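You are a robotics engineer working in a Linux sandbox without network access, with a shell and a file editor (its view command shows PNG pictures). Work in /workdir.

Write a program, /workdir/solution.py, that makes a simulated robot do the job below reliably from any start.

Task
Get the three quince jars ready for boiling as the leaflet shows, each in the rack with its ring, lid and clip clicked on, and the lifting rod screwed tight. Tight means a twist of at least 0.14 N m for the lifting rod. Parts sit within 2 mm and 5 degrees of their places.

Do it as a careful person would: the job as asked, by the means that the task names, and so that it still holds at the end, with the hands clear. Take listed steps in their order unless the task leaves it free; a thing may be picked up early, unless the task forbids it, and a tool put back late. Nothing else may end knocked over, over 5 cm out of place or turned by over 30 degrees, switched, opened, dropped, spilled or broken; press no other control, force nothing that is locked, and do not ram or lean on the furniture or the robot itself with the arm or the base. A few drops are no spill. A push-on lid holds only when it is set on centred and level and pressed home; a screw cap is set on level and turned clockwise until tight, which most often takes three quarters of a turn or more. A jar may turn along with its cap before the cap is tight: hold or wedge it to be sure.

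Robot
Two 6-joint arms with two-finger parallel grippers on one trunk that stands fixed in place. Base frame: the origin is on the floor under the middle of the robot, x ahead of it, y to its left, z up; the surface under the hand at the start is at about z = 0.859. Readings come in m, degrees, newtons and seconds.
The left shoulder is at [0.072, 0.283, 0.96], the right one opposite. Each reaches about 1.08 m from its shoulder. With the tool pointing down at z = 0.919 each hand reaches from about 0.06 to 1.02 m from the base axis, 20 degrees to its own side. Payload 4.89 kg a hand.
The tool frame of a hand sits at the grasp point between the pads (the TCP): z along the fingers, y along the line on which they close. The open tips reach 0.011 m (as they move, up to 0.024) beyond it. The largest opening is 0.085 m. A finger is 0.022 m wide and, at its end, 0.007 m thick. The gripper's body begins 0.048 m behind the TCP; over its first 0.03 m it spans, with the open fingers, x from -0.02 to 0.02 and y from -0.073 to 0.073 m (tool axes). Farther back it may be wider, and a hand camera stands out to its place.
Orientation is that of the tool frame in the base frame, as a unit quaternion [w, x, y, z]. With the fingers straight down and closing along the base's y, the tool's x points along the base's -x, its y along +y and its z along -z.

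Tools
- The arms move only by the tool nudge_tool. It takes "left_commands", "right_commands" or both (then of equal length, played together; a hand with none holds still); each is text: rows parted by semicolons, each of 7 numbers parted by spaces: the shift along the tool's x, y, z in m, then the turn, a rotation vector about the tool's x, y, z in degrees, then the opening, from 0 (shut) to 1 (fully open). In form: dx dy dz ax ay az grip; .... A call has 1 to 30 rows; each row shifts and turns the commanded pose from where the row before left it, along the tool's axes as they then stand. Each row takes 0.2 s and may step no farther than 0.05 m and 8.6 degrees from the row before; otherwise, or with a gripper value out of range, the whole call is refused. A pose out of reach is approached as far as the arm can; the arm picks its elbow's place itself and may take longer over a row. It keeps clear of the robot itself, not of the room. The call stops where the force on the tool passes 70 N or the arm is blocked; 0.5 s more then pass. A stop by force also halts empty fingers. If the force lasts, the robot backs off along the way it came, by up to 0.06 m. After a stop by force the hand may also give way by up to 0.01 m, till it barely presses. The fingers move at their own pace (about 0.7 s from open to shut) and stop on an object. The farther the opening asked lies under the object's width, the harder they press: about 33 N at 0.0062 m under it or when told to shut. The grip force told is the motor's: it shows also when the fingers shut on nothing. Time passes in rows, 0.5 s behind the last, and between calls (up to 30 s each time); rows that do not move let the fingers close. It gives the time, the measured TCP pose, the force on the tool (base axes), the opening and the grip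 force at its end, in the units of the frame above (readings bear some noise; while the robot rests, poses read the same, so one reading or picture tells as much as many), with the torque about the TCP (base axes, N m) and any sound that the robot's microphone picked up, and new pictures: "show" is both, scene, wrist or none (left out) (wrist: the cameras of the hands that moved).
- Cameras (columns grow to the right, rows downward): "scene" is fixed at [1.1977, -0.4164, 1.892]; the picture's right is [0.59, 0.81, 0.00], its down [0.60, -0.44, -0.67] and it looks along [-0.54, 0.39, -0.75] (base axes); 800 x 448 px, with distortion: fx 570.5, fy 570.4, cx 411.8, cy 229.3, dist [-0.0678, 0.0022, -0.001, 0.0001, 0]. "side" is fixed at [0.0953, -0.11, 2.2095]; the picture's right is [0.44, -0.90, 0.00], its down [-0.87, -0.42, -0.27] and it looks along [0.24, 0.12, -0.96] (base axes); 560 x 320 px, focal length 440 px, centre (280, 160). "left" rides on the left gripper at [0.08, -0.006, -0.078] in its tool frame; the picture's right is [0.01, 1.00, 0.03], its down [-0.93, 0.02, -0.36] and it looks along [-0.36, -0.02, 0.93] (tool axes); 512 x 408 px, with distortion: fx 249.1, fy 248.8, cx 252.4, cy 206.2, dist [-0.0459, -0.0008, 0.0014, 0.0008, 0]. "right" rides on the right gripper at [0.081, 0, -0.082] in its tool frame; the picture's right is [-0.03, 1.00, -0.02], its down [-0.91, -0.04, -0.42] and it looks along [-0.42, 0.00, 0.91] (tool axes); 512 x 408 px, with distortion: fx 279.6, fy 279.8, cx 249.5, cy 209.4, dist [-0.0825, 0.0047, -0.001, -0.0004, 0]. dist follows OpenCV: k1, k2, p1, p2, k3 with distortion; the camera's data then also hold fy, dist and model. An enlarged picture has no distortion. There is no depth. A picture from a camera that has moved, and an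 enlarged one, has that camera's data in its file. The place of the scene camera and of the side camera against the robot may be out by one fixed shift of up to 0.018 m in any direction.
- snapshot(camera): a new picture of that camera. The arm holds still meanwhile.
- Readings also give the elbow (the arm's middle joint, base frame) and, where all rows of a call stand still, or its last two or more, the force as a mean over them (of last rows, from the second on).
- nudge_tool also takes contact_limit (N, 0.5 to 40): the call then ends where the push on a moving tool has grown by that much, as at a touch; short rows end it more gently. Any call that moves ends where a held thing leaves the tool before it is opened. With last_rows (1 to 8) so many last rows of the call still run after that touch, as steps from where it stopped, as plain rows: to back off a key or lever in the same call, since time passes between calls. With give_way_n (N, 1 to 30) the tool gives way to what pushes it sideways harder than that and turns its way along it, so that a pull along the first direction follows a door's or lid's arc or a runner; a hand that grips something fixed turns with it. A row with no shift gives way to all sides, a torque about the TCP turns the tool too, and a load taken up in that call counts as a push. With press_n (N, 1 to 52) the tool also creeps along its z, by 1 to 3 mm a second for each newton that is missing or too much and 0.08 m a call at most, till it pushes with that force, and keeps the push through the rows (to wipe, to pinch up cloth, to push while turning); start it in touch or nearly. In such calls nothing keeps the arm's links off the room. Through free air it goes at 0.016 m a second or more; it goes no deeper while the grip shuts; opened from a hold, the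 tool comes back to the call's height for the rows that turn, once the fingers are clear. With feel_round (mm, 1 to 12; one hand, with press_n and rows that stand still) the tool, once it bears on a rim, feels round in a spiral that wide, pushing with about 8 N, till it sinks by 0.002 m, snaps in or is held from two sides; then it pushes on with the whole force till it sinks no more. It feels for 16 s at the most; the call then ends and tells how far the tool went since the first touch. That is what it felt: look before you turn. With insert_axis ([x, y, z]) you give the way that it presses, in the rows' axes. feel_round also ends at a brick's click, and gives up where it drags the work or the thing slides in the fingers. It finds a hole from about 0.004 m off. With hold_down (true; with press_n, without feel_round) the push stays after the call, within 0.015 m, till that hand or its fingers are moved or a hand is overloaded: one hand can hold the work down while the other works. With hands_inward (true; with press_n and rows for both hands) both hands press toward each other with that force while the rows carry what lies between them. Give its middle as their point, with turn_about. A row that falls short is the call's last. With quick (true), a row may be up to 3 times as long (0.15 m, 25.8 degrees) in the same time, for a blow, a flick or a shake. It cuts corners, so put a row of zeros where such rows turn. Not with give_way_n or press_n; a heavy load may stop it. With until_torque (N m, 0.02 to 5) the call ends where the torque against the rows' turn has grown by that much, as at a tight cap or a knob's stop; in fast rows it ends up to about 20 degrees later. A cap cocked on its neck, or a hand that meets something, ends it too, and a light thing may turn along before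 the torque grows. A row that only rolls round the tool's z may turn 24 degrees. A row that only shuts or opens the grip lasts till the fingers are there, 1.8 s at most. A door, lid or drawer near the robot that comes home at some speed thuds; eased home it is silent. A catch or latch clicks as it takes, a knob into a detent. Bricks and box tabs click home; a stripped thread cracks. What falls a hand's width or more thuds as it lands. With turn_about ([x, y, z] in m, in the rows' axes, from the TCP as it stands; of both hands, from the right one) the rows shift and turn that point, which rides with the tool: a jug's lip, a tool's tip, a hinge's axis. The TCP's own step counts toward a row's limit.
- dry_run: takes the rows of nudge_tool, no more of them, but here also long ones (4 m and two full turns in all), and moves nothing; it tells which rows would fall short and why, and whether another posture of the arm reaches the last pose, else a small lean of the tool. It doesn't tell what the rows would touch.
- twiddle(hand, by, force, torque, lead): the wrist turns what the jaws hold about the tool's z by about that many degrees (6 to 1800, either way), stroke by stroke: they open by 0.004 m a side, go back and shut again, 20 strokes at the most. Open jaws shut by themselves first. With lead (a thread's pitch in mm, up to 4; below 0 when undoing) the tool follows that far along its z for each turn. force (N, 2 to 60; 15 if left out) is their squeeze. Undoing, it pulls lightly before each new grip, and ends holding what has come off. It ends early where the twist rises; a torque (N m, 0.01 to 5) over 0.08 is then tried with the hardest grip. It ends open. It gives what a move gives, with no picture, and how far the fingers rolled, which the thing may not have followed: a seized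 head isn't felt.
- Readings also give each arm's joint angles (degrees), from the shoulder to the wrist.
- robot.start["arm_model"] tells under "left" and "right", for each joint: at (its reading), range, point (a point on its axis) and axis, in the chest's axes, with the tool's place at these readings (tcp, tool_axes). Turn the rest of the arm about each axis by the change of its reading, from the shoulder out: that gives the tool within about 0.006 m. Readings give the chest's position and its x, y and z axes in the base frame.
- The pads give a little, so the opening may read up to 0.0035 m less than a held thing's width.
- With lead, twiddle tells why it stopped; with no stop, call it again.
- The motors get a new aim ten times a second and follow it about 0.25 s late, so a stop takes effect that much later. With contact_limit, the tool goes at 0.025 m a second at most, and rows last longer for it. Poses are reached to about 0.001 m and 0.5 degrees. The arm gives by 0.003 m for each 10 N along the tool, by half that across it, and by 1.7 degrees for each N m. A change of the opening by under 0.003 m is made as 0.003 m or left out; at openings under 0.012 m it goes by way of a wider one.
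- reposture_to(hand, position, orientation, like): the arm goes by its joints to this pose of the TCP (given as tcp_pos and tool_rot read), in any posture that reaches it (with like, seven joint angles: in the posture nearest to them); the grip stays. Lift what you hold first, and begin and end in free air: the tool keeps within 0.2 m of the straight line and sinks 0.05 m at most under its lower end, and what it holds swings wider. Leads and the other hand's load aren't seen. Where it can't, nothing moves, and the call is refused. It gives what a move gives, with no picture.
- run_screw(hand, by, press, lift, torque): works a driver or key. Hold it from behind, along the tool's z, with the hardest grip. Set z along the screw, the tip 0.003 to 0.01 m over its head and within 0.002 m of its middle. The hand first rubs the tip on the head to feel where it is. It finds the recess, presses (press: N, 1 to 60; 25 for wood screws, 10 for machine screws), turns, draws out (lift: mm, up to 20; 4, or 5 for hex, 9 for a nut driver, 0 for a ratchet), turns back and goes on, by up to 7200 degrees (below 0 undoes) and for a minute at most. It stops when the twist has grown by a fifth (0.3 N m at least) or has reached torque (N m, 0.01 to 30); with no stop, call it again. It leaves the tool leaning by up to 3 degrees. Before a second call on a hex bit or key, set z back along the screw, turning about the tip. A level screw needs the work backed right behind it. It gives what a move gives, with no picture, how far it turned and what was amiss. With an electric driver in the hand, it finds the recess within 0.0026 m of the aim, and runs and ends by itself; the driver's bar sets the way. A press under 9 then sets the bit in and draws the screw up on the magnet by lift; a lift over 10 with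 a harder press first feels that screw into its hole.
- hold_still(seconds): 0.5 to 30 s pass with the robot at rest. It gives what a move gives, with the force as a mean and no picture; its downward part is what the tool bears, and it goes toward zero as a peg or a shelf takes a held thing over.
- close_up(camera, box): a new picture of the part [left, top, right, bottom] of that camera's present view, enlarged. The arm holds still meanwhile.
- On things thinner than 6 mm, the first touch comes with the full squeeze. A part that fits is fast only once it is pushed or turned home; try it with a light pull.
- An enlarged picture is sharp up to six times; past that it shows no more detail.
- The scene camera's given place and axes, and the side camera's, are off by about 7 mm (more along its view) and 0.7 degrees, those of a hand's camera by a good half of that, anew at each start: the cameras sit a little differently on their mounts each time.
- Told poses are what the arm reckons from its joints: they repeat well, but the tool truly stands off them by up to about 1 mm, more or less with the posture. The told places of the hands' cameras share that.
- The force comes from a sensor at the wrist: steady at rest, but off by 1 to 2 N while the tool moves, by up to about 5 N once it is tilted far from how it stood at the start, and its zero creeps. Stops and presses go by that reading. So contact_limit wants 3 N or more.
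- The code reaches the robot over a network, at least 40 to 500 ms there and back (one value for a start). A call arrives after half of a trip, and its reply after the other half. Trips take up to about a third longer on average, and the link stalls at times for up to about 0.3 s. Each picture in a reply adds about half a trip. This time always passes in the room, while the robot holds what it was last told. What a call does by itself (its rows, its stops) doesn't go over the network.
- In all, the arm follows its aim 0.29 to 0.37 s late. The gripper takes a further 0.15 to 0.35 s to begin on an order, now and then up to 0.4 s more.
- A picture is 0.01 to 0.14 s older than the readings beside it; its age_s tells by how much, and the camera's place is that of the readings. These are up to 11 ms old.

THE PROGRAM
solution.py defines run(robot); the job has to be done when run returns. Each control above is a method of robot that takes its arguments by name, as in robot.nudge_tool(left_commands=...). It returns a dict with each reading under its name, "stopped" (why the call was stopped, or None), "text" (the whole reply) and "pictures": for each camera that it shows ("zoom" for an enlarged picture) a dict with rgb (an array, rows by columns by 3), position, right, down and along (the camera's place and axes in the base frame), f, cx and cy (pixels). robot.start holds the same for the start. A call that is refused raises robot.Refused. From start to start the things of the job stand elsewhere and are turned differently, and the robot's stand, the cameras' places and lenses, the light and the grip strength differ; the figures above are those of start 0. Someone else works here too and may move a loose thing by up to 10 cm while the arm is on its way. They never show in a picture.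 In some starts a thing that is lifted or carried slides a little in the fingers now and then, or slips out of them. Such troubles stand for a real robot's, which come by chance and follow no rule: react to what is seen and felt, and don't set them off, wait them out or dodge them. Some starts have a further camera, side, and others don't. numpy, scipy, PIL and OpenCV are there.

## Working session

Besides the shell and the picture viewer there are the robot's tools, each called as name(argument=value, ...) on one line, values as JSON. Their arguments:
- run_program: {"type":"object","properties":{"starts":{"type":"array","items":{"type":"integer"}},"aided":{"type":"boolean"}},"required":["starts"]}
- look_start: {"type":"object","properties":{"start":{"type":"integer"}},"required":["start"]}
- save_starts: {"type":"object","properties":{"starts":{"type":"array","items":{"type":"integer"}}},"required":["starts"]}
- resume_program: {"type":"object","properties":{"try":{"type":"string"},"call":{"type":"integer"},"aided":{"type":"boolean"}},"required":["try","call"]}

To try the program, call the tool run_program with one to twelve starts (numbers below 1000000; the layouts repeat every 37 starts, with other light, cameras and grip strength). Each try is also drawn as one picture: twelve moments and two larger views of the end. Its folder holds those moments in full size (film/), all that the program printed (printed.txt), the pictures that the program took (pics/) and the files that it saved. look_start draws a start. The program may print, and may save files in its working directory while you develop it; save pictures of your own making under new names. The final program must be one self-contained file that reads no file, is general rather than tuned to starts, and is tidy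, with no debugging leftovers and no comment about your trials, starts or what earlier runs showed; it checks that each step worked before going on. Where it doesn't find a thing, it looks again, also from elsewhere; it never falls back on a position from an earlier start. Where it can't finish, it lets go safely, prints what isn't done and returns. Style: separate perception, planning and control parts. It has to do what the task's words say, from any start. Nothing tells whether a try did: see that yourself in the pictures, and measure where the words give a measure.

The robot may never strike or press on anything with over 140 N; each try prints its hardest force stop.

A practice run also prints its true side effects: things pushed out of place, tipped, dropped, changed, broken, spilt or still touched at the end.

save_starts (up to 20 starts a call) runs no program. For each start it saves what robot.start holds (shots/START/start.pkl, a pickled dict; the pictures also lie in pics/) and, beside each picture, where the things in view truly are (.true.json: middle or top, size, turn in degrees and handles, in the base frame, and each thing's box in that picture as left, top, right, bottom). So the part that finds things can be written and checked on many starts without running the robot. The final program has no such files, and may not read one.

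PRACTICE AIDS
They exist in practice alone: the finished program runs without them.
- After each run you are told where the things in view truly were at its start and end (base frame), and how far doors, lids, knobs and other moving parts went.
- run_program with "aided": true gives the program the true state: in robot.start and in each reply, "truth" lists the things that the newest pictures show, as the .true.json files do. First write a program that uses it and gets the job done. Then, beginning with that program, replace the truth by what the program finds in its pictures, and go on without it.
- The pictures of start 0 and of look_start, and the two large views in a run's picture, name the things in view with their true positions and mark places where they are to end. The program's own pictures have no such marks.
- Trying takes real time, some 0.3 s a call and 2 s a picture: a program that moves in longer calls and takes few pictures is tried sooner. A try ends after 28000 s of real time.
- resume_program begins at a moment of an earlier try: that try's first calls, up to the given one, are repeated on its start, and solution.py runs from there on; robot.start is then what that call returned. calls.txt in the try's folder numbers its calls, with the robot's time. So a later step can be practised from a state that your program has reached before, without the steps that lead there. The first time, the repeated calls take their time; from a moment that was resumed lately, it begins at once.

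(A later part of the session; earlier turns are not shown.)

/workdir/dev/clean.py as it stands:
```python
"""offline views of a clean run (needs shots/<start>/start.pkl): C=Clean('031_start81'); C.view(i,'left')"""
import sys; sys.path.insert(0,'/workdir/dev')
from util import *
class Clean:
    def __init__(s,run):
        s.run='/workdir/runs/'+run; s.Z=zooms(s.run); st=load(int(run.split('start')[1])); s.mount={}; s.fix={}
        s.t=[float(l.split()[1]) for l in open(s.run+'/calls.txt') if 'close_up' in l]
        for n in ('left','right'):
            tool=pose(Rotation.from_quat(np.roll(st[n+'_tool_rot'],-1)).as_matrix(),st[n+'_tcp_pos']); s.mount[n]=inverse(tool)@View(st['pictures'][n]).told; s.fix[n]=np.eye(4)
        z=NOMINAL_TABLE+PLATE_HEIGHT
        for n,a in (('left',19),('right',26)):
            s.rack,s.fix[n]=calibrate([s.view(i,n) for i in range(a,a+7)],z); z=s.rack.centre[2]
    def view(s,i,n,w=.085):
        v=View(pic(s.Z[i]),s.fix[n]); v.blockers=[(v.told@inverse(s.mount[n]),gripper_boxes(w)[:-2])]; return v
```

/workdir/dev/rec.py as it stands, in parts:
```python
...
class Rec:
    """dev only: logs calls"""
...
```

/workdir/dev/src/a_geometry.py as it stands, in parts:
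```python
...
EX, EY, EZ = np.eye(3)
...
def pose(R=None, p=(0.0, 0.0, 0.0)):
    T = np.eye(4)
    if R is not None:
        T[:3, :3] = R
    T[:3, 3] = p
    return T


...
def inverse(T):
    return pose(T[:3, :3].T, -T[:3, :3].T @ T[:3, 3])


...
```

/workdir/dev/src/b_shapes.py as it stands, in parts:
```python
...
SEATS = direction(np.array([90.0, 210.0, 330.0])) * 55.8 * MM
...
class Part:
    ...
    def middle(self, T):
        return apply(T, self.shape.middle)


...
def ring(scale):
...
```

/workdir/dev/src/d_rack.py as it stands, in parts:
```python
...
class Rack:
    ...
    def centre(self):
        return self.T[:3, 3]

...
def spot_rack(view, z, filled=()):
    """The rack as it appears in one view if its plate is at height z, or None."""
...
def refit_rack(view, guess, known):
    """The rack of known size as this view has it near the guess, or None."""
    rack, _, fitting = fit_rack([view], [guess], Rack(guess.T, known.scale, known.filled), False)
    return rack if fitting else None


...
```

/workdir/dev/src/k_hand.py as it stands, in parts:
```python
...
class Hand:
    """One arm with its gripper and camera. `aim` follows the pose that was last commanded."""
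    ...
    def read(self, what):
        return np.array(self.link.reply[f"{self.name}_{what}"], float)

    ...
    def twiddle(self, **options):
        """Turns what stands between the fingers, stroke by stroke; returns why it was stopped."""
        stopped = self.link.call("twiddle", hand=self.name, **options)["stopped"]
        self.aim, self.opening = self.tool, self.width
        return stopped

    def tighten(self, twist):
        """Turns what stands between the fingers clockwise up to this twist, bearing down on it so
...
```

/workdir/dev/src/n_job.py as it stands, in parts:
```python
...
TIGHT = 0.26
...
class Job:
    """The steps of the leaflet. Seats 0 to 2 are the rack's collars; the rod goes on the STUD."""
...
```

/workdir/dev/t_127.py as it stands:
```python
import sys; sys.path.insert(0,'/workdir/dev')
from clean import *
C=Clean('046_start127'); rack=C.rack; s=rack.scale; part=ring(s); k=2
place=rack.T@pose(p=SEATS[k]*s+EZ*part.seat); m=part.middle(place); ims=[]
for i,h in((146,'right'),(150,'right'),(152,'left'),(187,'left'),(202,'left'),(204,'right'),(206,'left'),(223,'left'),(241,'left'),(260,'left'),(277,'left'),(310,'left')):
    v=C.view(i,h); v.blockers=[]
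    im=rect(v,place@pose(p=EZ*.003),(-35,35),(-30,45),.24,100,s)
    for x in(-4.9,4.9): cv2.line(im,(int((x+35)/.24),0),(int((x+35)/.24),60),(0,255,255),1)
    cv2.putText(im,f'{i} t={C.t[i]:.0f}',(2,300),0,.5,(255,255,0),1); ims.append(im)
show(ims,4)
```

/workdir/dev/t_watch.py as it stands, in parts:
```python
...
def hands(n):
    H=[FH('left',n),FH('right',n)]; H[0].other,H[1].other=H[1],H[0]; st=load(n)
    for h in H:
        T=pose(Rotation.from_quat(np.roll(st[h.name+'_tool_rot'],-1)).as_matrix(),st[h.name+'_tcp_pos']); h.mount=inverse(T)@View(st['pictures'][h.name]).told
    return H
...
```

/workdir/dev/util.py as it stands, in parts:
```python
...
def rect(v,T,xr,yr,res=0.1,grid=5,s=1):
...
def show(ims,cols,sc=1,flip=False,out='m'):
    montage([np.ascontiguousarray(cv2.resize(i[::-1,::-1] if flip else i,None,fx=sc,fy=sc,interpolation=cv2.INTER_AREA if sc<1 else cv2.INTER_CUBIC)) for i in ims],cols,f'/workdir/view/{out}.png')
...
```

View /workdir/view/m.png

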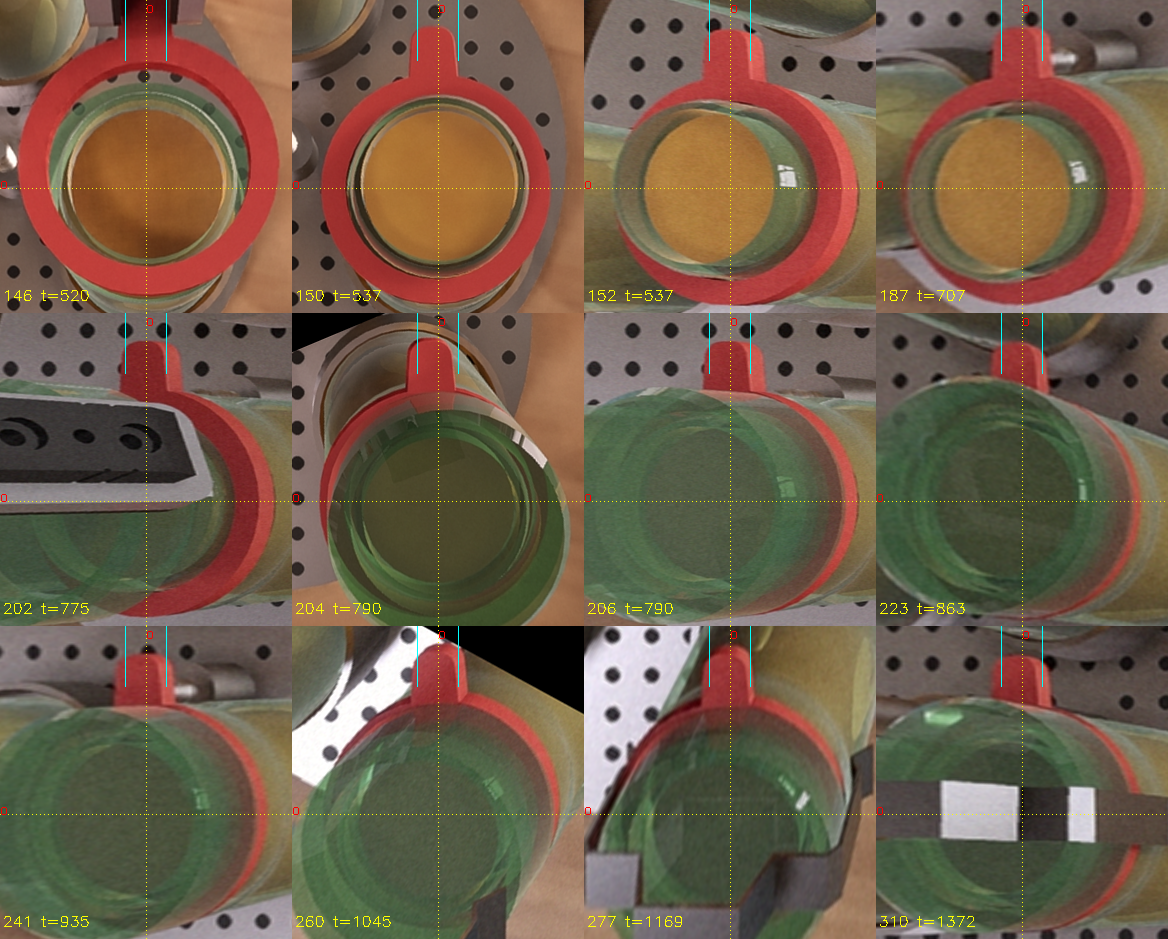

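```bash
cd /workdir; awk '$2>1365' runs/046_start127/calls.txt | tr '\n' ';'; echo; cat dev/src/k_hand.py; cat dev/build.sh; cat dev/rec.py
```

```text
746 1365.2 s nudge_tool;747 1369.6 s nudge_tool;748 1369.7 s close_up;749 1369.9 s close_up;750 1371.8 s nudge_tool;751 1371.9 s close_up;752 1372.1 s close_up;753 1377.1 s nudge_tool;754 1378.1 s nudge_tool;755 1379.1 s nudge_tool;756 1380.2 s nudge_tool;757 1382.9 s nudge_tool;758 1388.1 s nudge_tool;759 1390.0 s nudge_tool;760 1391.4 s nudge_tool;761 1392.4 s nudge_tool;762 1459.3 s twiddle;763 1533.5 s twiddle;764 1535.2 s nudge_tool;765 1537.2 s nudge_tool;766 1539.0 s nudge_tool;767 1544.8 s nudge_tool;768 1546.2 s nudge_tool;769 1549.8 s nudge_tool;770 1554.4 s nudge_tool;


# ======================================================================================
# Control: the two hands
# ======================================================================================

PARKING_HEIGHT = NOMINAL_TABLE + 0.36


class Astray(Setback):
    """A part is not where it should be, but near this place."""

    def __init__(self, part, place, how):
        super().__init__(f"the {part.name} {how}")
        self.part, self.place = part, place


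class Awkward(Astray):
    """A part is hard to get at, so others of its kind had better go first."""


class Impasse(Setback):
    """Trying again would not help."""


class RackMoved(Setback):
    """The rack has to be looked for again."""


class Link:
    """The robot, its newest readings, and whether it has heard something click."""

    def __init__(self, robot):
        self.robot = robot
        self.reply = robot.start
        self.clicked = False

    def call(self, tool, **arguments):
        reply = getattr(self.robot, tool)(**arguments)
        if "left_tcp_pos" in reply:
            self.reply = reply
        self.clicked |= bool(re.search(r"heard.*(snap|click)", reply["text"]))
        return reply


class Hand:
    """One arm with its gripper and camera. `aim` follows the pose that was last commanded."""

    def __init__(self, link, planner, name):
        self.link, self.planner, self.name = link, planner, name
        self.side = 1 if name == "left" else -1
        self.aim = self.tool
        self.opening = min(self.width, FULL_OPENING)
        start = link.robot.start
        self.arm = Arm(start["arm_model"][name], np.array(start["chest position"]))
        self.other = None
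        self.load = None
        self.fix = np.eye(4)
        self.lens = View(start["pictures"][name])
        self.mount = inverse(self.tool) @ self.lens.told

    def read(self, what):
        return np.array(self.link.reply[f"{self.name}_{what}"], float)

    @property
    def tool(self):
        R = Rotation.from_quat(np.roll(self.read("tool_rot"), -1)).as_matrix()
        return pose(R, self.read("tcp_pos"))

    @property
    def width(self):
        return float(self.read("grip_width"))

    @property
    def boxes(self):
        """Boxes that cover the hand and its load."""
        boxes = gripper_boxes(self.width)
        if self.load:
            cloud = apply(self.load.T, self.load.part.shape.cloud)
            boxes = np.vstack([boxes, [[cloud.min(0), cloud.max(0)]]])
        return boxes

    def rows(self, goals, step, turn):
        """The straight way through the goals, as (row, pose after it)."""
        rows, last = [], self.aim
        for goal in goals:
            start = last
            shift, spin = goal[:3, 3] - start[:3, 3], rotvec(start[:3, :3].T @ goal[:3, :3])
            count = int(np.ceil(max(norm(shift) / step, norm(spin) / turn, 1)))
            for share in np.arange(1, count + 1) / count:
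                here = pose(start[:3, :3] @ rot(spin, norm(spin) * share),
                            start[:3, 3] + shift * share)
                change = inverse(last) @ here
                numbers = [*change[:3, 3], *rotvec(change[:3, :3]), self.opening / FULL_OPENING]
                rows.append((" ".join(f"{n:.6f}" for n in numbers), here))
                last = here
        return rows

    def move(self, *goals, step=0.049, turn=8.5, opening=None, **options):
        """Goes through the goals; returns why it was stopped, or None."""
        if opening is not None:
            self.opening = float(np.clip(opening, 0, FULL_OPENING))
        rows = self.rows(goals, step, turn)
        for first in range(0, len(rows), 30):
            batch = rows[first:first + 30]
            commands = {f"{self.name}_commands": ";".join(row for row, _ in batch)}
            reply = self.link.call("nudge_tool", **commands, **options)
            stopped, self.aim = reply["stopped"], batch[-1][1]
            lag = inverse(self.aim) @ self.tool
            if stopped or norm(lag[:3, 3]) > 1.5 * MM or norm(rotvec(lag[:3, :3])) > 0.6:
                self.aim = self.tool
            if self.load and self.width < 0.4 * self.load.width or "left the tool" in (stopped or ""):
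                self.lose_load()
            if stopped:
                return stopped
            if "out of reach" in reply["text"] and norm(lag[:3, 3]) > 5 * MM:
                raise NoWay(f"the {self.name} hand has fallen short")
        return None

    def lose_load(self):
        load, self.load = self.load, None
        if load:
            raise Astray(load.part, load.part.middle(self.tool @ load.T), "slipped out of the fingers")

    def travel(self, goal, opening=None):
        """Goes to the goal over and round what is on the table."""
        stopped = self.move(*self.planner.route(self, goal), step=0.025 if self.load else 0.049,
                            opening=opening)
        if stopped:
            raise Setback(f"the {self.name} hand was {stopped}")

    def park(self):
        """Makes room for the other hand."""
        goal = pose(DOWN, [0.42, 0.42 * self.side, PARKING_HEIGHT])
        if self.load:
            self.travel(pose(self.aim[:3, :3], [min(self.aim[0, 3], 0.6), 0.36 * self.side, self.aim[2, 3]]))
        elif apart(self.aim, goal, circle(0.1)) > 0.01 or self.opening < FULL_OPENING:
            self.travel(goal, FULL_OPENING)

    def feel(self, goal, step=5 * MM, limit=4):
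        """Goes straight to the goal, the last centimetre in small steps; tells whether it touched."""
        way = goal[:3, 3] - self.aim[:3, 3]
        goals = [shifted(goal, -unit(way) * back) for back in np.arange(0, min(norm(way), 0.01) + 1e-6, step)]
        return self.move(*goals[::-1], contact_limit=limit) is not None

    def withdraw(self):
        """Goes to travelling height: back along the fingers, or straight up with a load."""
        way = -self.aim[:3, 2] if self.aim[2, 2] < -0.5 and not self.load else EZ
        if self.planner.headroom(self, self.aim) < -MM:
            self.move(shifted(self.aim, way * 3 * MM), shifted(self.aim, way * 10 * MM),
                      self.planner.raised(self, shifted(self.aim, way * 10 * MM), way), step=0.02)

    def settle(self, goal):
        """Works off what is left between the measured pose and the goal."""
        for _ in range(3):
            miss = inverse(self.tool) @ goal
            shift, turn = miss[:3, 3], rotvec(miss[:3, :3])
            if norm(shift[:2]) < 0.55 * MM and norm(turn) < 0.5:
                return
            self.move(self.aim @ small_pose(0.6 * np.r_[shift, np.radians(turn)]))

    def press_till_click(self):
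        """Pushes down, harder and harder; tells whether something has clicked."""
        for force in (15, 25, 35, 44, 52):
            if not self.link.clicked:
                self.move(*[self.aim] * 5, press_n=force, insert_axis=(-self.aim[2, :3]).tolist())
        return self.link.clicked

    def twiddle(self, **options):
        """Turns what stands between the fingers, stroke by stroke; returns why it was stopped."""
        stopped = self.link.call("twiddle", hand=self.name, **options)["stopped"]
        self.aim, self.opening = self.tool, self.width
        return stopped

    def tighten(self, twist):
        """Turns what stands between the fingers clockwise up to this twist, bearing down on it so
        that its base can't turn along, and lets go; returns the twist that it came to."""
        opening, rest = self.opening, self.read("torque")[2]
        self.move(*self.arm.between(self.aim, self.arm.pose(self.aim[:3, 3], -EZ, 45)))
        self.grip(0)
        self.move(*[self.aim] * 5, press_n=12)
        for _ in range(6):
            missing = twist - (self.read("torque")[2] - rest)
            if self.move(self.aim @ pose(rot(EZ, 15)), turn=0.75, press_n=12,
                         until_torque=max(missing, 0.03)):
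                break
        else:
            twist = self.read("torque")[2] - rest
        self.grip(opening)
        return twist

    def grip(self, opening):
        self.move(self.aim, opening=opening)
        return self.width

    def release(self):
        load, self.load = self.load, None
        self.grip(max(self.width, load.grip.width) + 2 * max(load.grip.gaps[0], 4 * MM))

    def look(self, point=None, radius=None):
        """A picture of the ball of this radius around the point, or of the whole view."""
        size = self.lens.size
        middle = half = size / 2
        if point is not None:
            camera = self.tool @ self.mount @ self.fix
            rim = point + circle(radius, n=12) @ axes(point - camera[:3, 3]).T
            pixels = self.lens.project(rim, camera)
            half = size / 2 * np.clip((np.ptp(pixels, axis=0) / size).max(), 1 / 6, 1)
            middle = np.clip((pixels.min(0) + pixels.max(0)) / 2, half, size - half)
        box = [int(round(n)) for n in (*(middle - half), *(middle + half))]
        picture = self.link.call("close_up", camera=self.name, box=box)["pictures"]["zoom"]
        return View(picture, self.fix, [(self.tool, gripper_boxes(self.width)[:-2]),
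                                        (self.other.tool, gripper_boxes(self.other.width))])

    def viewpoint(self, point, R, distance):
        """The tool pose of orientation R whose camera has the point in the middle."""
        camera = pose(R) @ self.mount
        return pose(R, point - camera[:3, 2] * distance - camera[:3, 3])


#!/bin/bash
# build.sh [exp file]: without argument builds the final program
cd /workdir
if [ -z "$1" ]; then cat dev/src/*.py > solution.py; else cat dev/src/*.py dev/rec.py "$@" > solution.py; fi
python3 -c "import ast;ast.parse(open('/workdir/solution.py').read())"


import pickle, time, json
class Rec:
    """dev only: logs calls"""
    def __init__(s,robot):
        s.r=robot; s.start=robot.start; s.Refused=robot.Refused; s.n=0; s.f=open('log.txt','w'); s.truth=robot.start.get('truth'); s.t0=time.time(); s.truths=[]; s.pics=0
        global LOG; LOG=s
        if not all(h in s.start.get('pictures',{}) for h in ('left','right')) or 'left_tcp_pos' not in s.start:
            st=dict(robot.hold_still(seconds=0.5)); st['pictures']={h:robot.snapshot(camera=h)['pictures'][h] for h in ('left','right')}
            if 'arm_model' in s.start: st['arm_model']=s.start['arm_model']
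            s.start=st; s.n=3
    def say(s,*a): print(*a,file=s.f,flush=True)
    def __getattr__(s,tool):
        def call(**kw):
            t=time.time()
            rep=getattr(s.r,tool)(**kw); s.n+=1
            h='left' if 'left_commands' in kw else 'right' if 'right_commands' in kw else kw.get('hand')
            o={k:(v.count(';')+1 if 'commands' in k else v) for k,v in kw.items()}
            line=f'#{s.n} [{time.time()-s.t0:.0f}s] t={rep.get("t")} {tool} {o}'
            if h: line+=f' p={rep[h+"_tcp_pos"]} F={rep[h+"_force"]} M={rep[h+"_torque"]} w={rep[h+"_grip_width"]} ff={rep[h+"_finger_force"]}'
            if rep.get('stopped'): line+=' STOP: '+str(rep['stopped'])
            extra=[l for l in rep['text'].split('\n') if l and not l.startswith(('left_','right_','t:','chest','left joints','right joints','stops so far','stopped in'))]
            if extra and tool not in('close_up','snapshot'): line+=' | '+' / '.join(extra)
            s.say(line)
            if rep.get('truth'): s.truth=rep['truth']; s.truths=(s.truths+[rep['truth']])[-2:]
            return rep
        return call
def dbg(*a): LOG.say(*[np.round(x,4).tolist() if isinstance(x,(np.ndarray,float)) else x for x in a])
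def tru(name,near=None):
    L=[t for t in LOG.truth if t['name']==name]
    if near is not None: L.sort(key=lambda t:norm(np.array(t['centre'])-near))
    return L
```

```bash
cd /workdir && cat > solution.py <<'E'
def run(robot):
    def state(tag):
        tr=robot.snapshot(camera='left')['truth']
        near=lambda t:abs(t['centre'][0]-.657)<.012 and abs(t['centre'][1]-.163)<.012
        print(tag,[(t['name'].split()[-1],t['yaw'],t['tilt']) for t in tr if near(t) or t['name'] in('bottling rack','lifting rod')],'| rings',[t['yaw'] for t in tr if t['name']=='rubber ring'])
    state('begin')
    for i in range(7):
        r=robot.twiddle(hand='right',by=360,lead=1.25,torque=.1)
        state('t=%.0f'%r['t'])
        if r['stopped']: print(r['stopped']); break
    for i in range(3):
        r=robot.hold_still(seconds=30); state('still t=%.0f'%r['t'])
E
```

```text
(no output)
```

resume_program(try="046_start127", call=761, aided=true)

```text
start 127: the program ran to its end; ended at 1651 s after 17 calls; force stops 0; side effects: the hand isn't clear of pj handle; picture: runs/048_start127/film.png
truly, at the start (base frame, m): bottling rack middle [0.645, 0.112, 0.866], turned 105.0 degrees; bottling jar middle [0.613, 0.479, 0.898], turned 29.0 degrees; rubber ring middle [0.765, -0.048, 0.874], turned -177.0 degrees; glass lid middle [0.668, -0.054, 0.871], turned 53.0 degrees; bottling jar middle [0.728, 0.486, 0.898], turned -27.0 degrees; rubber ring middle [0.755, -0.14, 0.874], turned 176.0 degrees; glass lid middle [0.555, -0.107, 0.871], turned 76.0 degrees; bottling jar middle [0.832, 0.437, 0.898], turned 151.0 degrees; rubber ring middle [0.744, -0.233, 0.874], turned 178.0 degrees; glass lid middle [0.617, -0.129, 0.871], turned 173.0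 degrees; spring clip middle [0.7, 0.402, 0.869], turned 42.0 degrees; spring clip middle [0.797, 0.274, 0.883], turned -169.0 degrees; spring clip middle [0.612, 0.415, 0.869], turned 175.0 degrees; lifting rod middle [0.614, 0.313, 0.879], turned -7.0 degrees; bottling rack left board middle [0.7, 0.398, 0.872], turned -103.0 degrees; bottling rack right board middle [0.687, -0.136, 0.862], turned -95.0 degrees
truly, at the end (base frame, m): bottling rack middle [0.645, 0.111, 0.866], turned 105.0 degrees; bottling jar middle [0.683, 0.074, 0.894], turned 29.0 degrees; rubber ring middle [0.589, 0.095, 0.922], turned -165.0 degrees; glass lid middle [0.683, 0.074, 0.93], turned 68.0 degrees; bottling jar middle [0.66, 0.163, 0.894], turned -7.0 degrees; rubber ring middle [0.654, 0.161, 0.922], turned -164.0 degrees; glass lid middle [0.594, 0.097, 0.93], turned 86.0 degrees; bottling jar middle [0.594, 0.097, 0.894], turned 136.0 degrees; rubber ring middle [0.677, 0.072, 0.922], turned -164.0 degrees; glass lid middle [0.66, 0.164, 0.93], turned -166.0 degrees; spring clip middle [0.66, 0.163, 0.93], turned 105.0 degrees; spring clip middle [0.594, 0.097, 0.93], turned 105.0 degrees; spring clip middle [0.683, 0.074, 0.93], turned 105.0 degrees; lifting rod middle [0.645, 0.111, 0.941], turned 28.0 degrees; bottling rack left board middle [0.7, 0.398, 0.872], turned -103.0 degrees; bottling rack right board middle [0.687, -0.136, 0.862], turned -95.0 degrees
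begin [('rack', 105.0, 0), ('jar', -7.0, 0), ('ring', -164.0, 0), ('lid', -166.0, 0), ('clip', 105.0, 0), ('rod', -100.0, 0)] | rings [-165.0, -164.0, -164.0]
t=1434 [('rack', 105.0, 0), ('jar', -7.0, 0), ('ring', -164.0, 0), ('lid', -166.0, 0), ('clip', 105.0, 0), ('rod', -99.0, 0)] | rings [-165.0, -164.0, -164.0]
t=1465 [('rack', 105.0, 0), ('jar', -7.0, 0), ('ring', -164.0, 0), ('lid', -166.0, 0), ('clip', 105.0, 0), ('rod', -98.0, 0)] | rings [-165.0, -164.0, -164.0]
t=1497 [('rack', 105.0, 0), ('jar', -7.0, 0), ('ring', -164.0, 0), ('lid', -166.0, 0), ('clip', 105.0, 0), ('rod', -97.0, 0)] | rings [-165.0, -164.0, -164.0]
t=1529 [('rack', 105.0, 0), ('jar', -7.0, 0), ('ring', -164.0, 0), ('lid', -166.0, 0), ('clip', 105.0, 0), ('rod', -96.0, 0)] | rings [-165.0, -164.0, -164.0]
t=1558 [('rack', 105.0, 0), ('jar', -7.0, 0), ('ring', -164.0, 0), ('lid', -166.0, 0), ('clip', 105.0, 0), ('rod', 28.0, 0)] | rings [-165.0, -164.0, -164.0]
the twist at the wrist rose to the torque asked for
still t=1589 [('rack', 105.0, 0), ('jar', -7.0, 0), ('ring', -164.0, 0), ('lid', -166.0, 0), ('clip', 105.0, 0), ('rod', 28.0, 0)] | rings [-165.0, -164.0, -164.0]
still t=1620 [('rack', 105.0, 0), ('jar', -7.0, 0), ('ring', -164.0, 0), ('lid', -166.0, 0), ('clip', 105.0, 0), ('rod', 28.0, 0)] | rings [-165.0, -164.0, -164.0]
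still t=1650 [('rack', 105.0, 0), ('jar', -7.0, 0), ('ring', -164.0, 0), ('lid', -166.0, 0), ('clip', 105.0, 0), ('rod', 28.0, 0)] | rings [-165.0, -164.0, -164.0]
```

```bash
cd /workdir && printf 'def run(robot):\n    robot.snapshot(camera="scene")\n' > solution.py && cat > dev/t_127.py <<'E'
import sys; sys.path.insert(0,'/workdir/dev')
from clean import *
C=Clean('046_start127'); rack=C.rack; s=rack.scale; part=ring(s); k=2; rack.filled=(0,1,2)
place=rack.T@pose(p=SEATS[k]*s+EZ*part.seat); m=part.middle(place); ims=[]
for i,o,h in((204,203,'right'),(231,231,'right'),(286,285,'left'),(290,289,'left'),(292,291,'right'),(303,303,'right'),(305,305,'left'),(307,307,'right')):
    v=C.view(i,h); ov=C.view(o,h); fit=refit_rack(ov,spot_rack(ov,rack.centre[2],rack.filled) or rack,rack)
    if fit: v.T=rack.T@inverse(fit.T)@v.T
    im=rect(v,place@pose(p=EZ*.003),(-38,38),(-30,45),.24,100,s)
    for x in(-4.9,4.9): cv2.line(im,(int((x+38)/.24),0),(int((x+38)/.24),60),(0,255,255),1)
    cv2.putText(im,f'{i} t={C.t[i]:.0f} {bool(fit)}',(2,300),0,.5,(255,255,0),1); ims.append(im)
show(ims,4)
E
python3 dev/t_127.py; awk '$2>1228 && $2<1290' runs/046_start127/calls.txt | tr '\n' ';'
```

```text
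684 1230.1 s nudge_tool;685 1233.7 s nudge_tool;686 1233.9 s close_up;687 1234.0 s close_up;688 1237.5 s nudge_tool;689 1237.7 s close_up;690 1237.8 s close_up;691 1242.4 s nudge_tool;692 1245.0 s nudge_tool;693 1245.1 s close_up;694 1245.3 s close_up;695 1247.0 s nudge_tool;696 1247.1 s close_up;697 1247.2 s close_up;698 1251.9 s nudge_tool;699 1253.0 s nudge_tool;700 1258.5 s nudge_tool;701 1260.3 s nudge_tool;702 1262.1 s nudge_tool;703 1263.7 s nudge_tool;704 1265.1 s nudge_tool;705 1268.5 s nudge_tool;706 1273.0 s nudge_tool;707 1273.1 s close_up;708 1274.8 s nudge_tool;709 1274.9 s close_up;710 1276.5 s nudge_tool;711 1276.7 s close_up;712 1282.4 s nudge_tool;713 1282.5 s close_up;714 1289.4 s nudge_tool;715 1289.5 s close_up;
```

View /workdir/view/m.png

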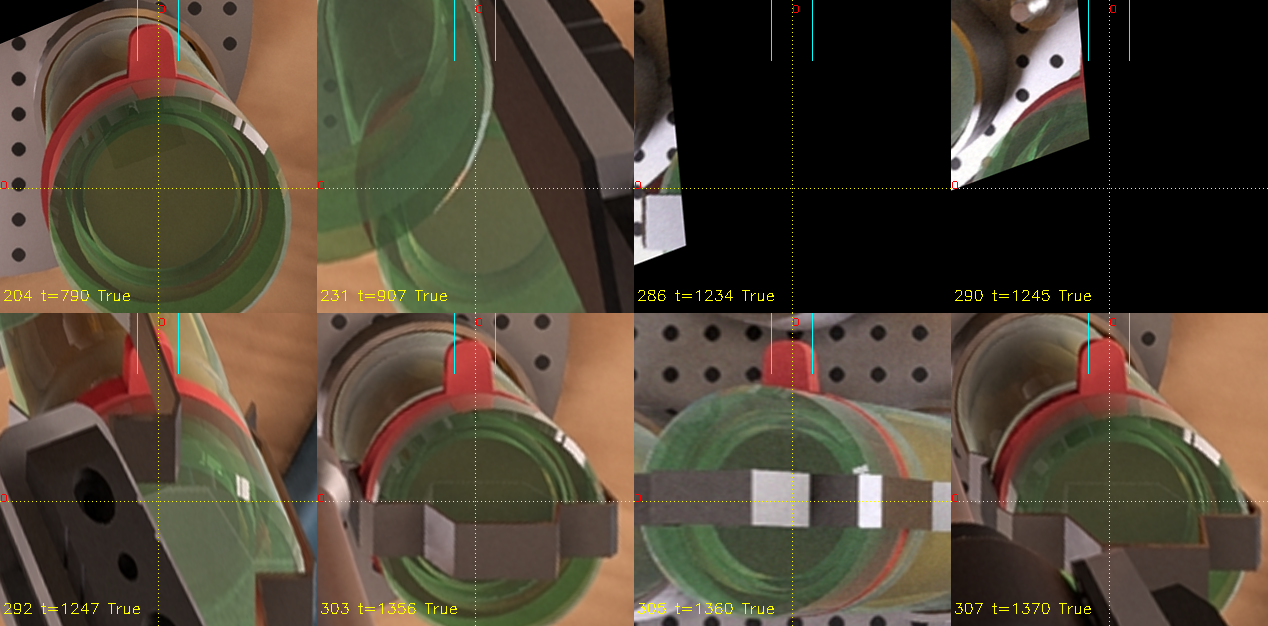

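resume_program(try="046_start127", call=770, aided=true)

```text
start 127: the program ran to its end; ended at 1555 s after 1 calls; force stops 0; side effects: none; picture: runs/049_start127/film.png
truly, at the start (base frame, m): bottling rack middle [0.645, 0.112, 0.866], turned 105.0 degrees; bottling jar middle [0.613, 0.479, 0.898], turned 29.0 degrees; rubber ring middle [0.765, -0.048, 0.874], turned -177.0 degrees; glass lid middle [0.668, -0.054, 0.871], turned 53.0 degrees; bottling jar middle [0.728, 0.486, 0.898], turned -27.0 degrees; rubber ring middle [0.755, -0.14, 0.874], turned 176.0 degrees; glass lid middle [0.555, -0.107, 0.871], turned 76.0 degrees; bottling jar middle [0.832, 0.437, 0.898], turned 151.0 degrees; rubber ring middle [0.744, -0.233, 0.874], turned 178.0 degrees; glass lid middle [0.617, -0.129, 0.871], turned 173.0 degrees; spring clip middle [0.7, 0.402, 0.869], turned 42.0 degrees; spring clip middle [0.797, 0.274, 0.883], turned -169.0 degrees; spring clip middle [0.612, 0.415, 0.869], turned 175.0 degrees; lifting rod middle [0.614, 0.313, 0.879], turned -7.0 degrees; bottling rack left board middle [0.7, 0.398, 0.872], turned -103.0 degrees; bottling rack right board middle [0.687, -0.136, 0.862], turned -95.0 degrees
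truly, at the end (base frame, m): bottling rack middle [0.645, 0.111, 0.866], turned 105.0 degrees; bottling jar middle [0.683, 0.074, 0.894], turned 29.0 degrees; rubber ring middle [0.589, 0.095, 0.922], turned -165.0 degrees; glass lid middle [0.683, 0.074, 0.93], turned 68.0 degrees; bottling jar middle [0.659, 0.164, 0.894], turned -9.0 degrees; rubber ring middle [0.653, 0.163, 0.922], turned -173.0 degrees; glass lid middle [0.594, 0.097, 0.93], turned 86.0 degrees; bottling jar middle [0.594, 0.097, 0.894], turned 136.0 degrees; rubber ring middle [0.677, 0.072, 0.922], turned -164.0 degrees; glass lid middle [0.658, 0.163, 0.93], turned -171.0 degrees; spring clip middle [0.659, 0.164, 0.93], turned 103.0 degrees; spring clip middle [0.594, 0.097, 0.93], turned 105.0 degrees; spring clip middle [0.683, 0.074, 0.93], turned 105.0 degrees; lifting rod middle [0.645, 0.111, 0.941], turned 13.0 degrees
```

```bash
cd /workdir && cat dev/src/h_arm.py && cat > dev/e_127.py <<'E'


def run(robot):
    robot=Rec(robot); job=Job(robot); hand=job.hands[1]
    def state(tag):
        tr=robot.snapshot(camera='left')['truth']
        near=lambda t:abs(t['centre'][0]-.657)<.012 and abs(t['centre'][1]-.163)<.012
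        print(tag,[(t['name'].split()[-1],t['yaw'],t['tilt']) for t in tr if near(t) or t['name'] in('bottling rack','lifting rod')],hand.read('force'),hand.read('torque'),hand.read('tcp_pos'))
    state('begin'); old=Hand.move
    def move(s,*a,**k):
        r=old(s,*a,**k); state(str(k)+str(r)); return r
    Hand.move=move
    print(hand.tighten(TIGHT))
E
dev/build.sh dev/e_127.py
```

```text
# ======================================================================================
# Planning: what an arm reaches, and its ways round what stands on the table
# ======================================================================================

class Arm:
    """The geometry of one arm. A tool pose is described by its place, the direction of the
    fingers and the roll of the last joint, so that ways never cross that joint's stop."""

    MAX_ROLL = 173.5
    TRUNK_FRONT = 0.24
    THICKNESS = 0.15

    def __init__(self, model, chest):
        points, joint_axes = np.array(model["point"]) + chest, np.array(model["axis"])
        across = joint_axes[1]
        self.base = points[0]
        self.offset = (points[5] - self.base) @ across
        self.length = sum(norm(np.cross(points[b] - points[a], across)) for a, b in ((1, 3), (3, 4)))
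        self.wrist_link = abs((points[6] - points[5]) @ joint_axes[5])
        self.hand_length = abs((model["tcp"] + chest - points[5]) @ joint_axes[6])

    def wrist(self, place, fingers):
        """The direction of the wrist link, that of the elbow's axis, and the way from the arm's
        base to the end of the forearm."""
        centre = place - fingers * self.hand_length - self.base
        swing = np.degrees(np.arcsin(np.clip(self.offset / norm(centre[:2]), -1, 1)))
        across = direction(heading(centre) - swing + 90)
        link = unit(np.cross(fingers, across))
        return link, across, centre - across * self.offset - link * self.wrist_link

    def roll(self, T):
        link = self.wrist(T[:3, 3], T[:3, 2])[0]
        return np.degrees(np.arctan2(-link @ T[:3, 1], -link @ T[:3, 0]))

    def pose(self, place, fingers, roll):
        link = self.wrist(place, fingers)[0]
        return pose(axes(fingers, x=-link) @ rot(EZ, -roll), place)

    def reaches(self, T, stretch=0.985):
        _, across, end = self.wrist(T[:3, 3], T[:3, 2])
        return (0.22 < norm(end) / self.length < stretch and abs(across @ T[:3, 2]) < 0.93
                and abs(self.roll(T)) < self.MAX_ROLL and T[0, 3] > self.TRUNK_FRONT)

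    def spine(self, T):
        """Points along the middle of the forearm, the wrist and the back of the hand."""
        link, across, end = self.wrist(T[:3, 3], T[:3, 2])
        elbow = (end + unit(np.cross(end, across)) * np.sqrt(max(self.length ** 2 - end @ end, 0))) / 2
        pieces = [self.base + elbow, end - elbow, across * self.offset, link * self.wrist_link,
                  T[:3, 2] * 0.1]
        return walk(np.cumsum(pieces, axis=0), 0.02)[0]

    def between(self, a, b):
        """Poses on the way from a to b, near enough to each other for one row each."""
        rolls = self.roll(a), self.roll(b)
        turn = abs(rolls[1] - rolls[0]) + angle_between(a[:3, 2], b[:3, 2])
        turn = min(turn, norm(rotvec(a[:3, :3].T @ b[:3, :3]))) if turn < 120 else turn
        count = int(max(norm(b[:3, 3] - a[:3, 3]) / 0.044, turn / 7.5)) + 1
        return [self.pose(a[:3, 3] * (1 - k) + b[:3, 3] * k, unit(a[:3, 2] * (1 - k) + b[:3, 2] * k),
                          rolls[0] * (1 - k) + rolls[1] * k) for k in np.arange(1, count + 1) / count]
```

resume_program(try="046_start127", call=763, aided=true)

```text
start 127: the program ran to its end; ended at 1548 s after 14 calls; force stops 0; side effects: the hand isn't clear of pj handle; picture: runs/050_start127/film.png
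truly, at the start (base frame, m): bottling rack middle [0.645, 0.112, 0.866], turned 105.0 degrees; bottling jar middle [0.613, 0.479, 0.898], turned 29.0 degrees; rubber ring middle [0.765, -0.048, 0.874], turned -177.0 degrees; glass lid middle [0.668, -0.054, 0.871], turned 53.0 degrees; bottling jar middle [0.728, 0.486, 0.898], turned -27.0 degrees; rubber ring middle [0.755, -0.14, 0.874], turned 176.0 degrees; glass lid middle [0.555, -0.107, 0.871], turned 76.0 degrees; bottling jar middle [0.832, 0.437, 0.898], turned 151.0 degrees; rubber ring middle [0.744, -0.233, 0.874], turned 178.0 degrees; glass lid middle [0.617, -0.129, 0.871], turned 173.0 degrees; spring clip middle [0.7, 0.402, 0.869], turned 42.0 degrees; spring clip middle [0.797, 0.274, 0.883], turned -169.0 degrees; spring clip middle [0.612, 0.415, 0.869], turned 175.0 degrees; lifting rod middle [0.614, 0.313, 0.879], turned -7.0 degrees; bottling rack left board middle [0.7, 0.398, 0.872], turned -103.0 degrees; bottling rack right board middle [0.687, -0.136, 0.862], turned -95.0 degrees
truly, at the end (base frame, m): bottling rack middle [0.645, 0.111, 0.866], turned 105.0 degrees; bottling jar middle [0.683, 0.074, 0.894], turned 29.0 degrees; rubber ring middle [0.589, 0.095, 0.922], turned -165.0 degrees; glass lid middle [0.683, 0.074, 0.93], turned 68.0 degrees; bottling jar middle [0.659, 0.164, 0.894], turned -9.0 degrees; rubber ring middle [0.653, 0.163, 0.922], turned -173.0 degrees; glass lid middle [0.594, 0.097, 0.93], turned 86.0 degrees; bottling jar middle [0.594, 0.097, 0.894], turned 136.0 degrees; rubber ring middle [0.677, 0.072, 0.922], turned -164.0 degrees; glass lid middle [0.658, 0.163, 0.93], turned -171.0 degrees; spring clip middle [0.659, 0.164, 0.93], turned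 103.0 degrees; spring clip middle [0.594, 0.097, 0.93], turned 105.0 degrees; spring clip middle [0.683, 0.074, 0.93], turned 105.0 degrees; lifting rod middle [0.645, 0.111, 0.941], turned 13.0 degrees; bottling rack left board middle [0.7, 0.398, 0.872], turned -103.0 degrees; bottling rack right board middle [0.687, -0.136, 0.862], turned -95.0 degrees
begin [('rack', 105.0, 0), ('jar', -9.0, 0), ('ring', -173.0, 0), ('lid', -171.0, 0), ('clip', 103.0, 0), ('rod', 25.0, 0)] [ 0.3  0.5 -0.7] [-0.05  0.06 -0.01] [0.6449 0.1116 1.0178]
{}None [('rack', 105.0, 0), ('jar', -9.0, 0), ('ring', -173.0, 0), ('lid', -171.0, 0), ('clip', 103.0, 0), ('rod', 25.0, 0)] [-0.2  0.2 -1.1] [ 0.   -0.01 -0.01] [0.6447 0.1118 1.0179]
{'opening': 0}None [('rack', 105.0, 0), ('jar', -9.0, 0), ('ring', -173.0, 0), ('lid', -171.0, 0), ('clip', 103.0, 0), ('rod', 25.0, 0)] [ 1.2 -0.2 -0.3] [ 0.02  0.01 -0.03] [0.6449 0.1117 1.0181]
{'press_n': 12}None [('rack', 105.0, 0), ('jar', -9.0, 0), ('ring', -173.0, 0), ('lid', -171.0, 0), ('clip', 103.0, 0), ('rod', 25.0, 0)] [ 0.  -0.6 10.8] [-0.06  0.1   0.01] [0.645  0.1117 1.0181]
{'turn': 0.75, 'press_n': 12, 'until_torque': np.float64(0.24000000000000002)}stopped in row 21 (right hand): the torque grew by the amount asked; the commanded pose is now the measured one [('rack', 105.0, 0), ('jar', -9.0, 0), ('ring', -173.0, 0), ('lid', -171.0, 0), ('clip', 103.0, 0), ('rod', 13.0, 0)] [ 0.7 -0.7  0.6] [0.06 0.08 0.  ] [0.645  0.1117 1.018 ]
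{'opening': 0.0452}None [('rack', 105.0, 0), ('jar', -9.0, 0), ('ring', -173.0, 0), ('lid', -171.0, 0), ('clip', 103.0, 0), ('rod', 13.0, 0)] [ 0.   0.1 -0.2] [ 0.02  0.02 -0.01] [0.645  0.1117 1.018 ]
0.26
```

```bash
cd /workdir && cat > solution.py <<'E'
def run(robot):
    def state(tag):
        tr=robot.snapshot(camera='left')['truth']
        near=lambda t:abs(t['centre'][0]-.657)<.012 and abs(t['centre'][1]-.163)<.012
        print(tag,[(t['name'].split()[-1],t['yaw'],t['tilt']) for t in tr if near(t) or t['name'] in('bottling rack','lifting rod')])
    print([l for l in robot.start['text'].split('\n') if not l.startswith(('left','chest'))])
    state('begin')
    r=robot.twiddle(hand='right',by=1080,lead=1.25,torque=.1)
    print([l for l in r['text'].split('\n') if not l.startswith(('left','chest'))])
    state('t=%.0f'%r['t'])
E
```

```text
(no output)
```

resume_program(try="046_start127", call=762, aided=true)

```text
start 127: the program ran to its end; ended at 1534 s after 3 calls; force stops 0; side effects: the hand isn't clear of pj handle; picture: runs/051_start127/film.png
truly, at the start (base frame, m): bottling rack middle [0.645, 0.112, 0.866], turned 105.0 degrees; bottling jar middle [0.613, 0.479, 0.898], turned 29.0 degrees; rubber ring middle [0.765, -0.048, 0.874], turned -177.0 degrees; glass lid middle [0.668, -0.054, 0.871], turned 53.0 degrees; bottling jar middle [0.728, 0.486, 0.898], turned -27.0 degrees; rubber ring middle [0.755, -0.14, 0.874], turned 176.0 degrees; glass lid middle [0.555, -0.107, 0.871], turned 76.0 degrees; bottling jar middle [0.832, 0.437, 0.898], turned 151.0 degrees; rubber ring middle [0.744, -0.233, 0.874], turned 178.0 degrees; glass lid middle [0.617, -0.129, 0.871], turned 173.0 degrees; spring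 clip middle [0.7, 0.402, 0.869], turned 42.0 degrees; spring clip middle [0.797, 0.274, 0.883], turned -169.0 degrees; spring clip middle [0.612, 0.415, 0.869], turned 175.0 degrees; lifting rod middle [0.614, 0.313, 0.879], turned -7.0 degrees; bottling rack left board middle [0.7, 0.398, 0.872], turned -103.0 degrees; bottling rack right board middle [0.687, -0.136, 0.862], turned -95.0 degrees
truly, at the end (base frame, m): bottling rack middle [0.645, 0.111, 0.866], turned 105.0 degrees; bottling jar middle [0.683, 0.074, 0.894], turned 29.0 degrees; rubber ring middle [0.589, 0.095, 0.922], turned -165.0 degrees; glass lid middle [0.683, 0.074, 0.93], turned 68.0 degrees; bottling jar middle [0.659, 0.164, 0.894], turned -9.0 degrees; rubber ring middle [0.653, 0.163, 0.922], turned -173.0 degrees; glass lid middle [0.594, 0.097, 0.93], turned 86.0 degrees; bottling jar middle [0.594, 0.097, 0.894], turned 136.0 degrees; rubber ring middle [0.677, 0.072, 0.922], turned -164.0 degrees; glass lid middle [0.658, 0.163, 0.93], turned -171.0 degrees; spring clip middle [0.659, 0.164, 0.93], turned 103.0 degrees; spring clip middle [0.594, 0.097, 0.93], turned 105.0 degrees; spring clip middle [0.683, 0.074, 0.93], turned 105.0 degrees; lifting rod middle [0.645, 0.111, 0.941], turned 26.0 degrees; bottling rack left board middle [0.7, 0.398, 0.872], turned -103.0 degrees; bottling rack right board middle [0.687, -0.136, 0.862], turned -95.0 degrees
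['t: 1459.3', 'right_tcp_pos: [0.6448, 0.111, 1.0191]', 'right_tool_rot: [0.003, 0.865, 0.502, -0.003]', 'right_force: [0.3, -0.2, -1.1]', 'right_mean force: [0.26, -0.2, -1.04]', 'right_torque: [0.06, 0.07, -0.02]', 'right_grip_width: 0.0452', 'right_finger_force: 0.0', 'right_joint angles: [32.5, 42.7, 0.0, 48.9, 91.3, 90.2, 152.3]', 'right_elbow: [0.2993, -0.2589, 1.2719]', 'fingers rolled: 890.0', 'strokes: 6']
begin [('rack', 105.0, 0), ('jar', -9.0, 0), ('ring', -173.0, 0), ('lid', -171.0, 0), ('clip', 103.0, 0), ('rod', 90.0, 0)]
['t: 1533.9', 'right_tcp_pos: [0.6452, 0.1118, 1.0173]', 'right_tool_rot: [0.002, -0.459, 0.889, -0.008]', 'right_force: [-0.3, 0.7, -1.1]', 'right_mean force: [-0.23, 0.57, -1.04]', 'right_torque: [-0.08, -0.03, -0.02]', 'right_grip_width: 0.0452', 'right_finger_force: 0.1', 'right_joint angles: [32.8, 42.6, 0.0, 49.5, 92.2, 91.0, -21.8]', 'right_elbow: [0.298, -0.2581, 1.2729]', 'fingers rolled: 766.0', 'strokes: 7', 'stopped: the twist at the wrist rose to the torque asked for']
t=1534 [('rack', 105.0, 0), ('jar', -9.0, 0), ('ring', -173.0, 0), ('lid', -171.0, 0), ('clip', 103.0, 0), ('rod', 26.0, 0)]
```

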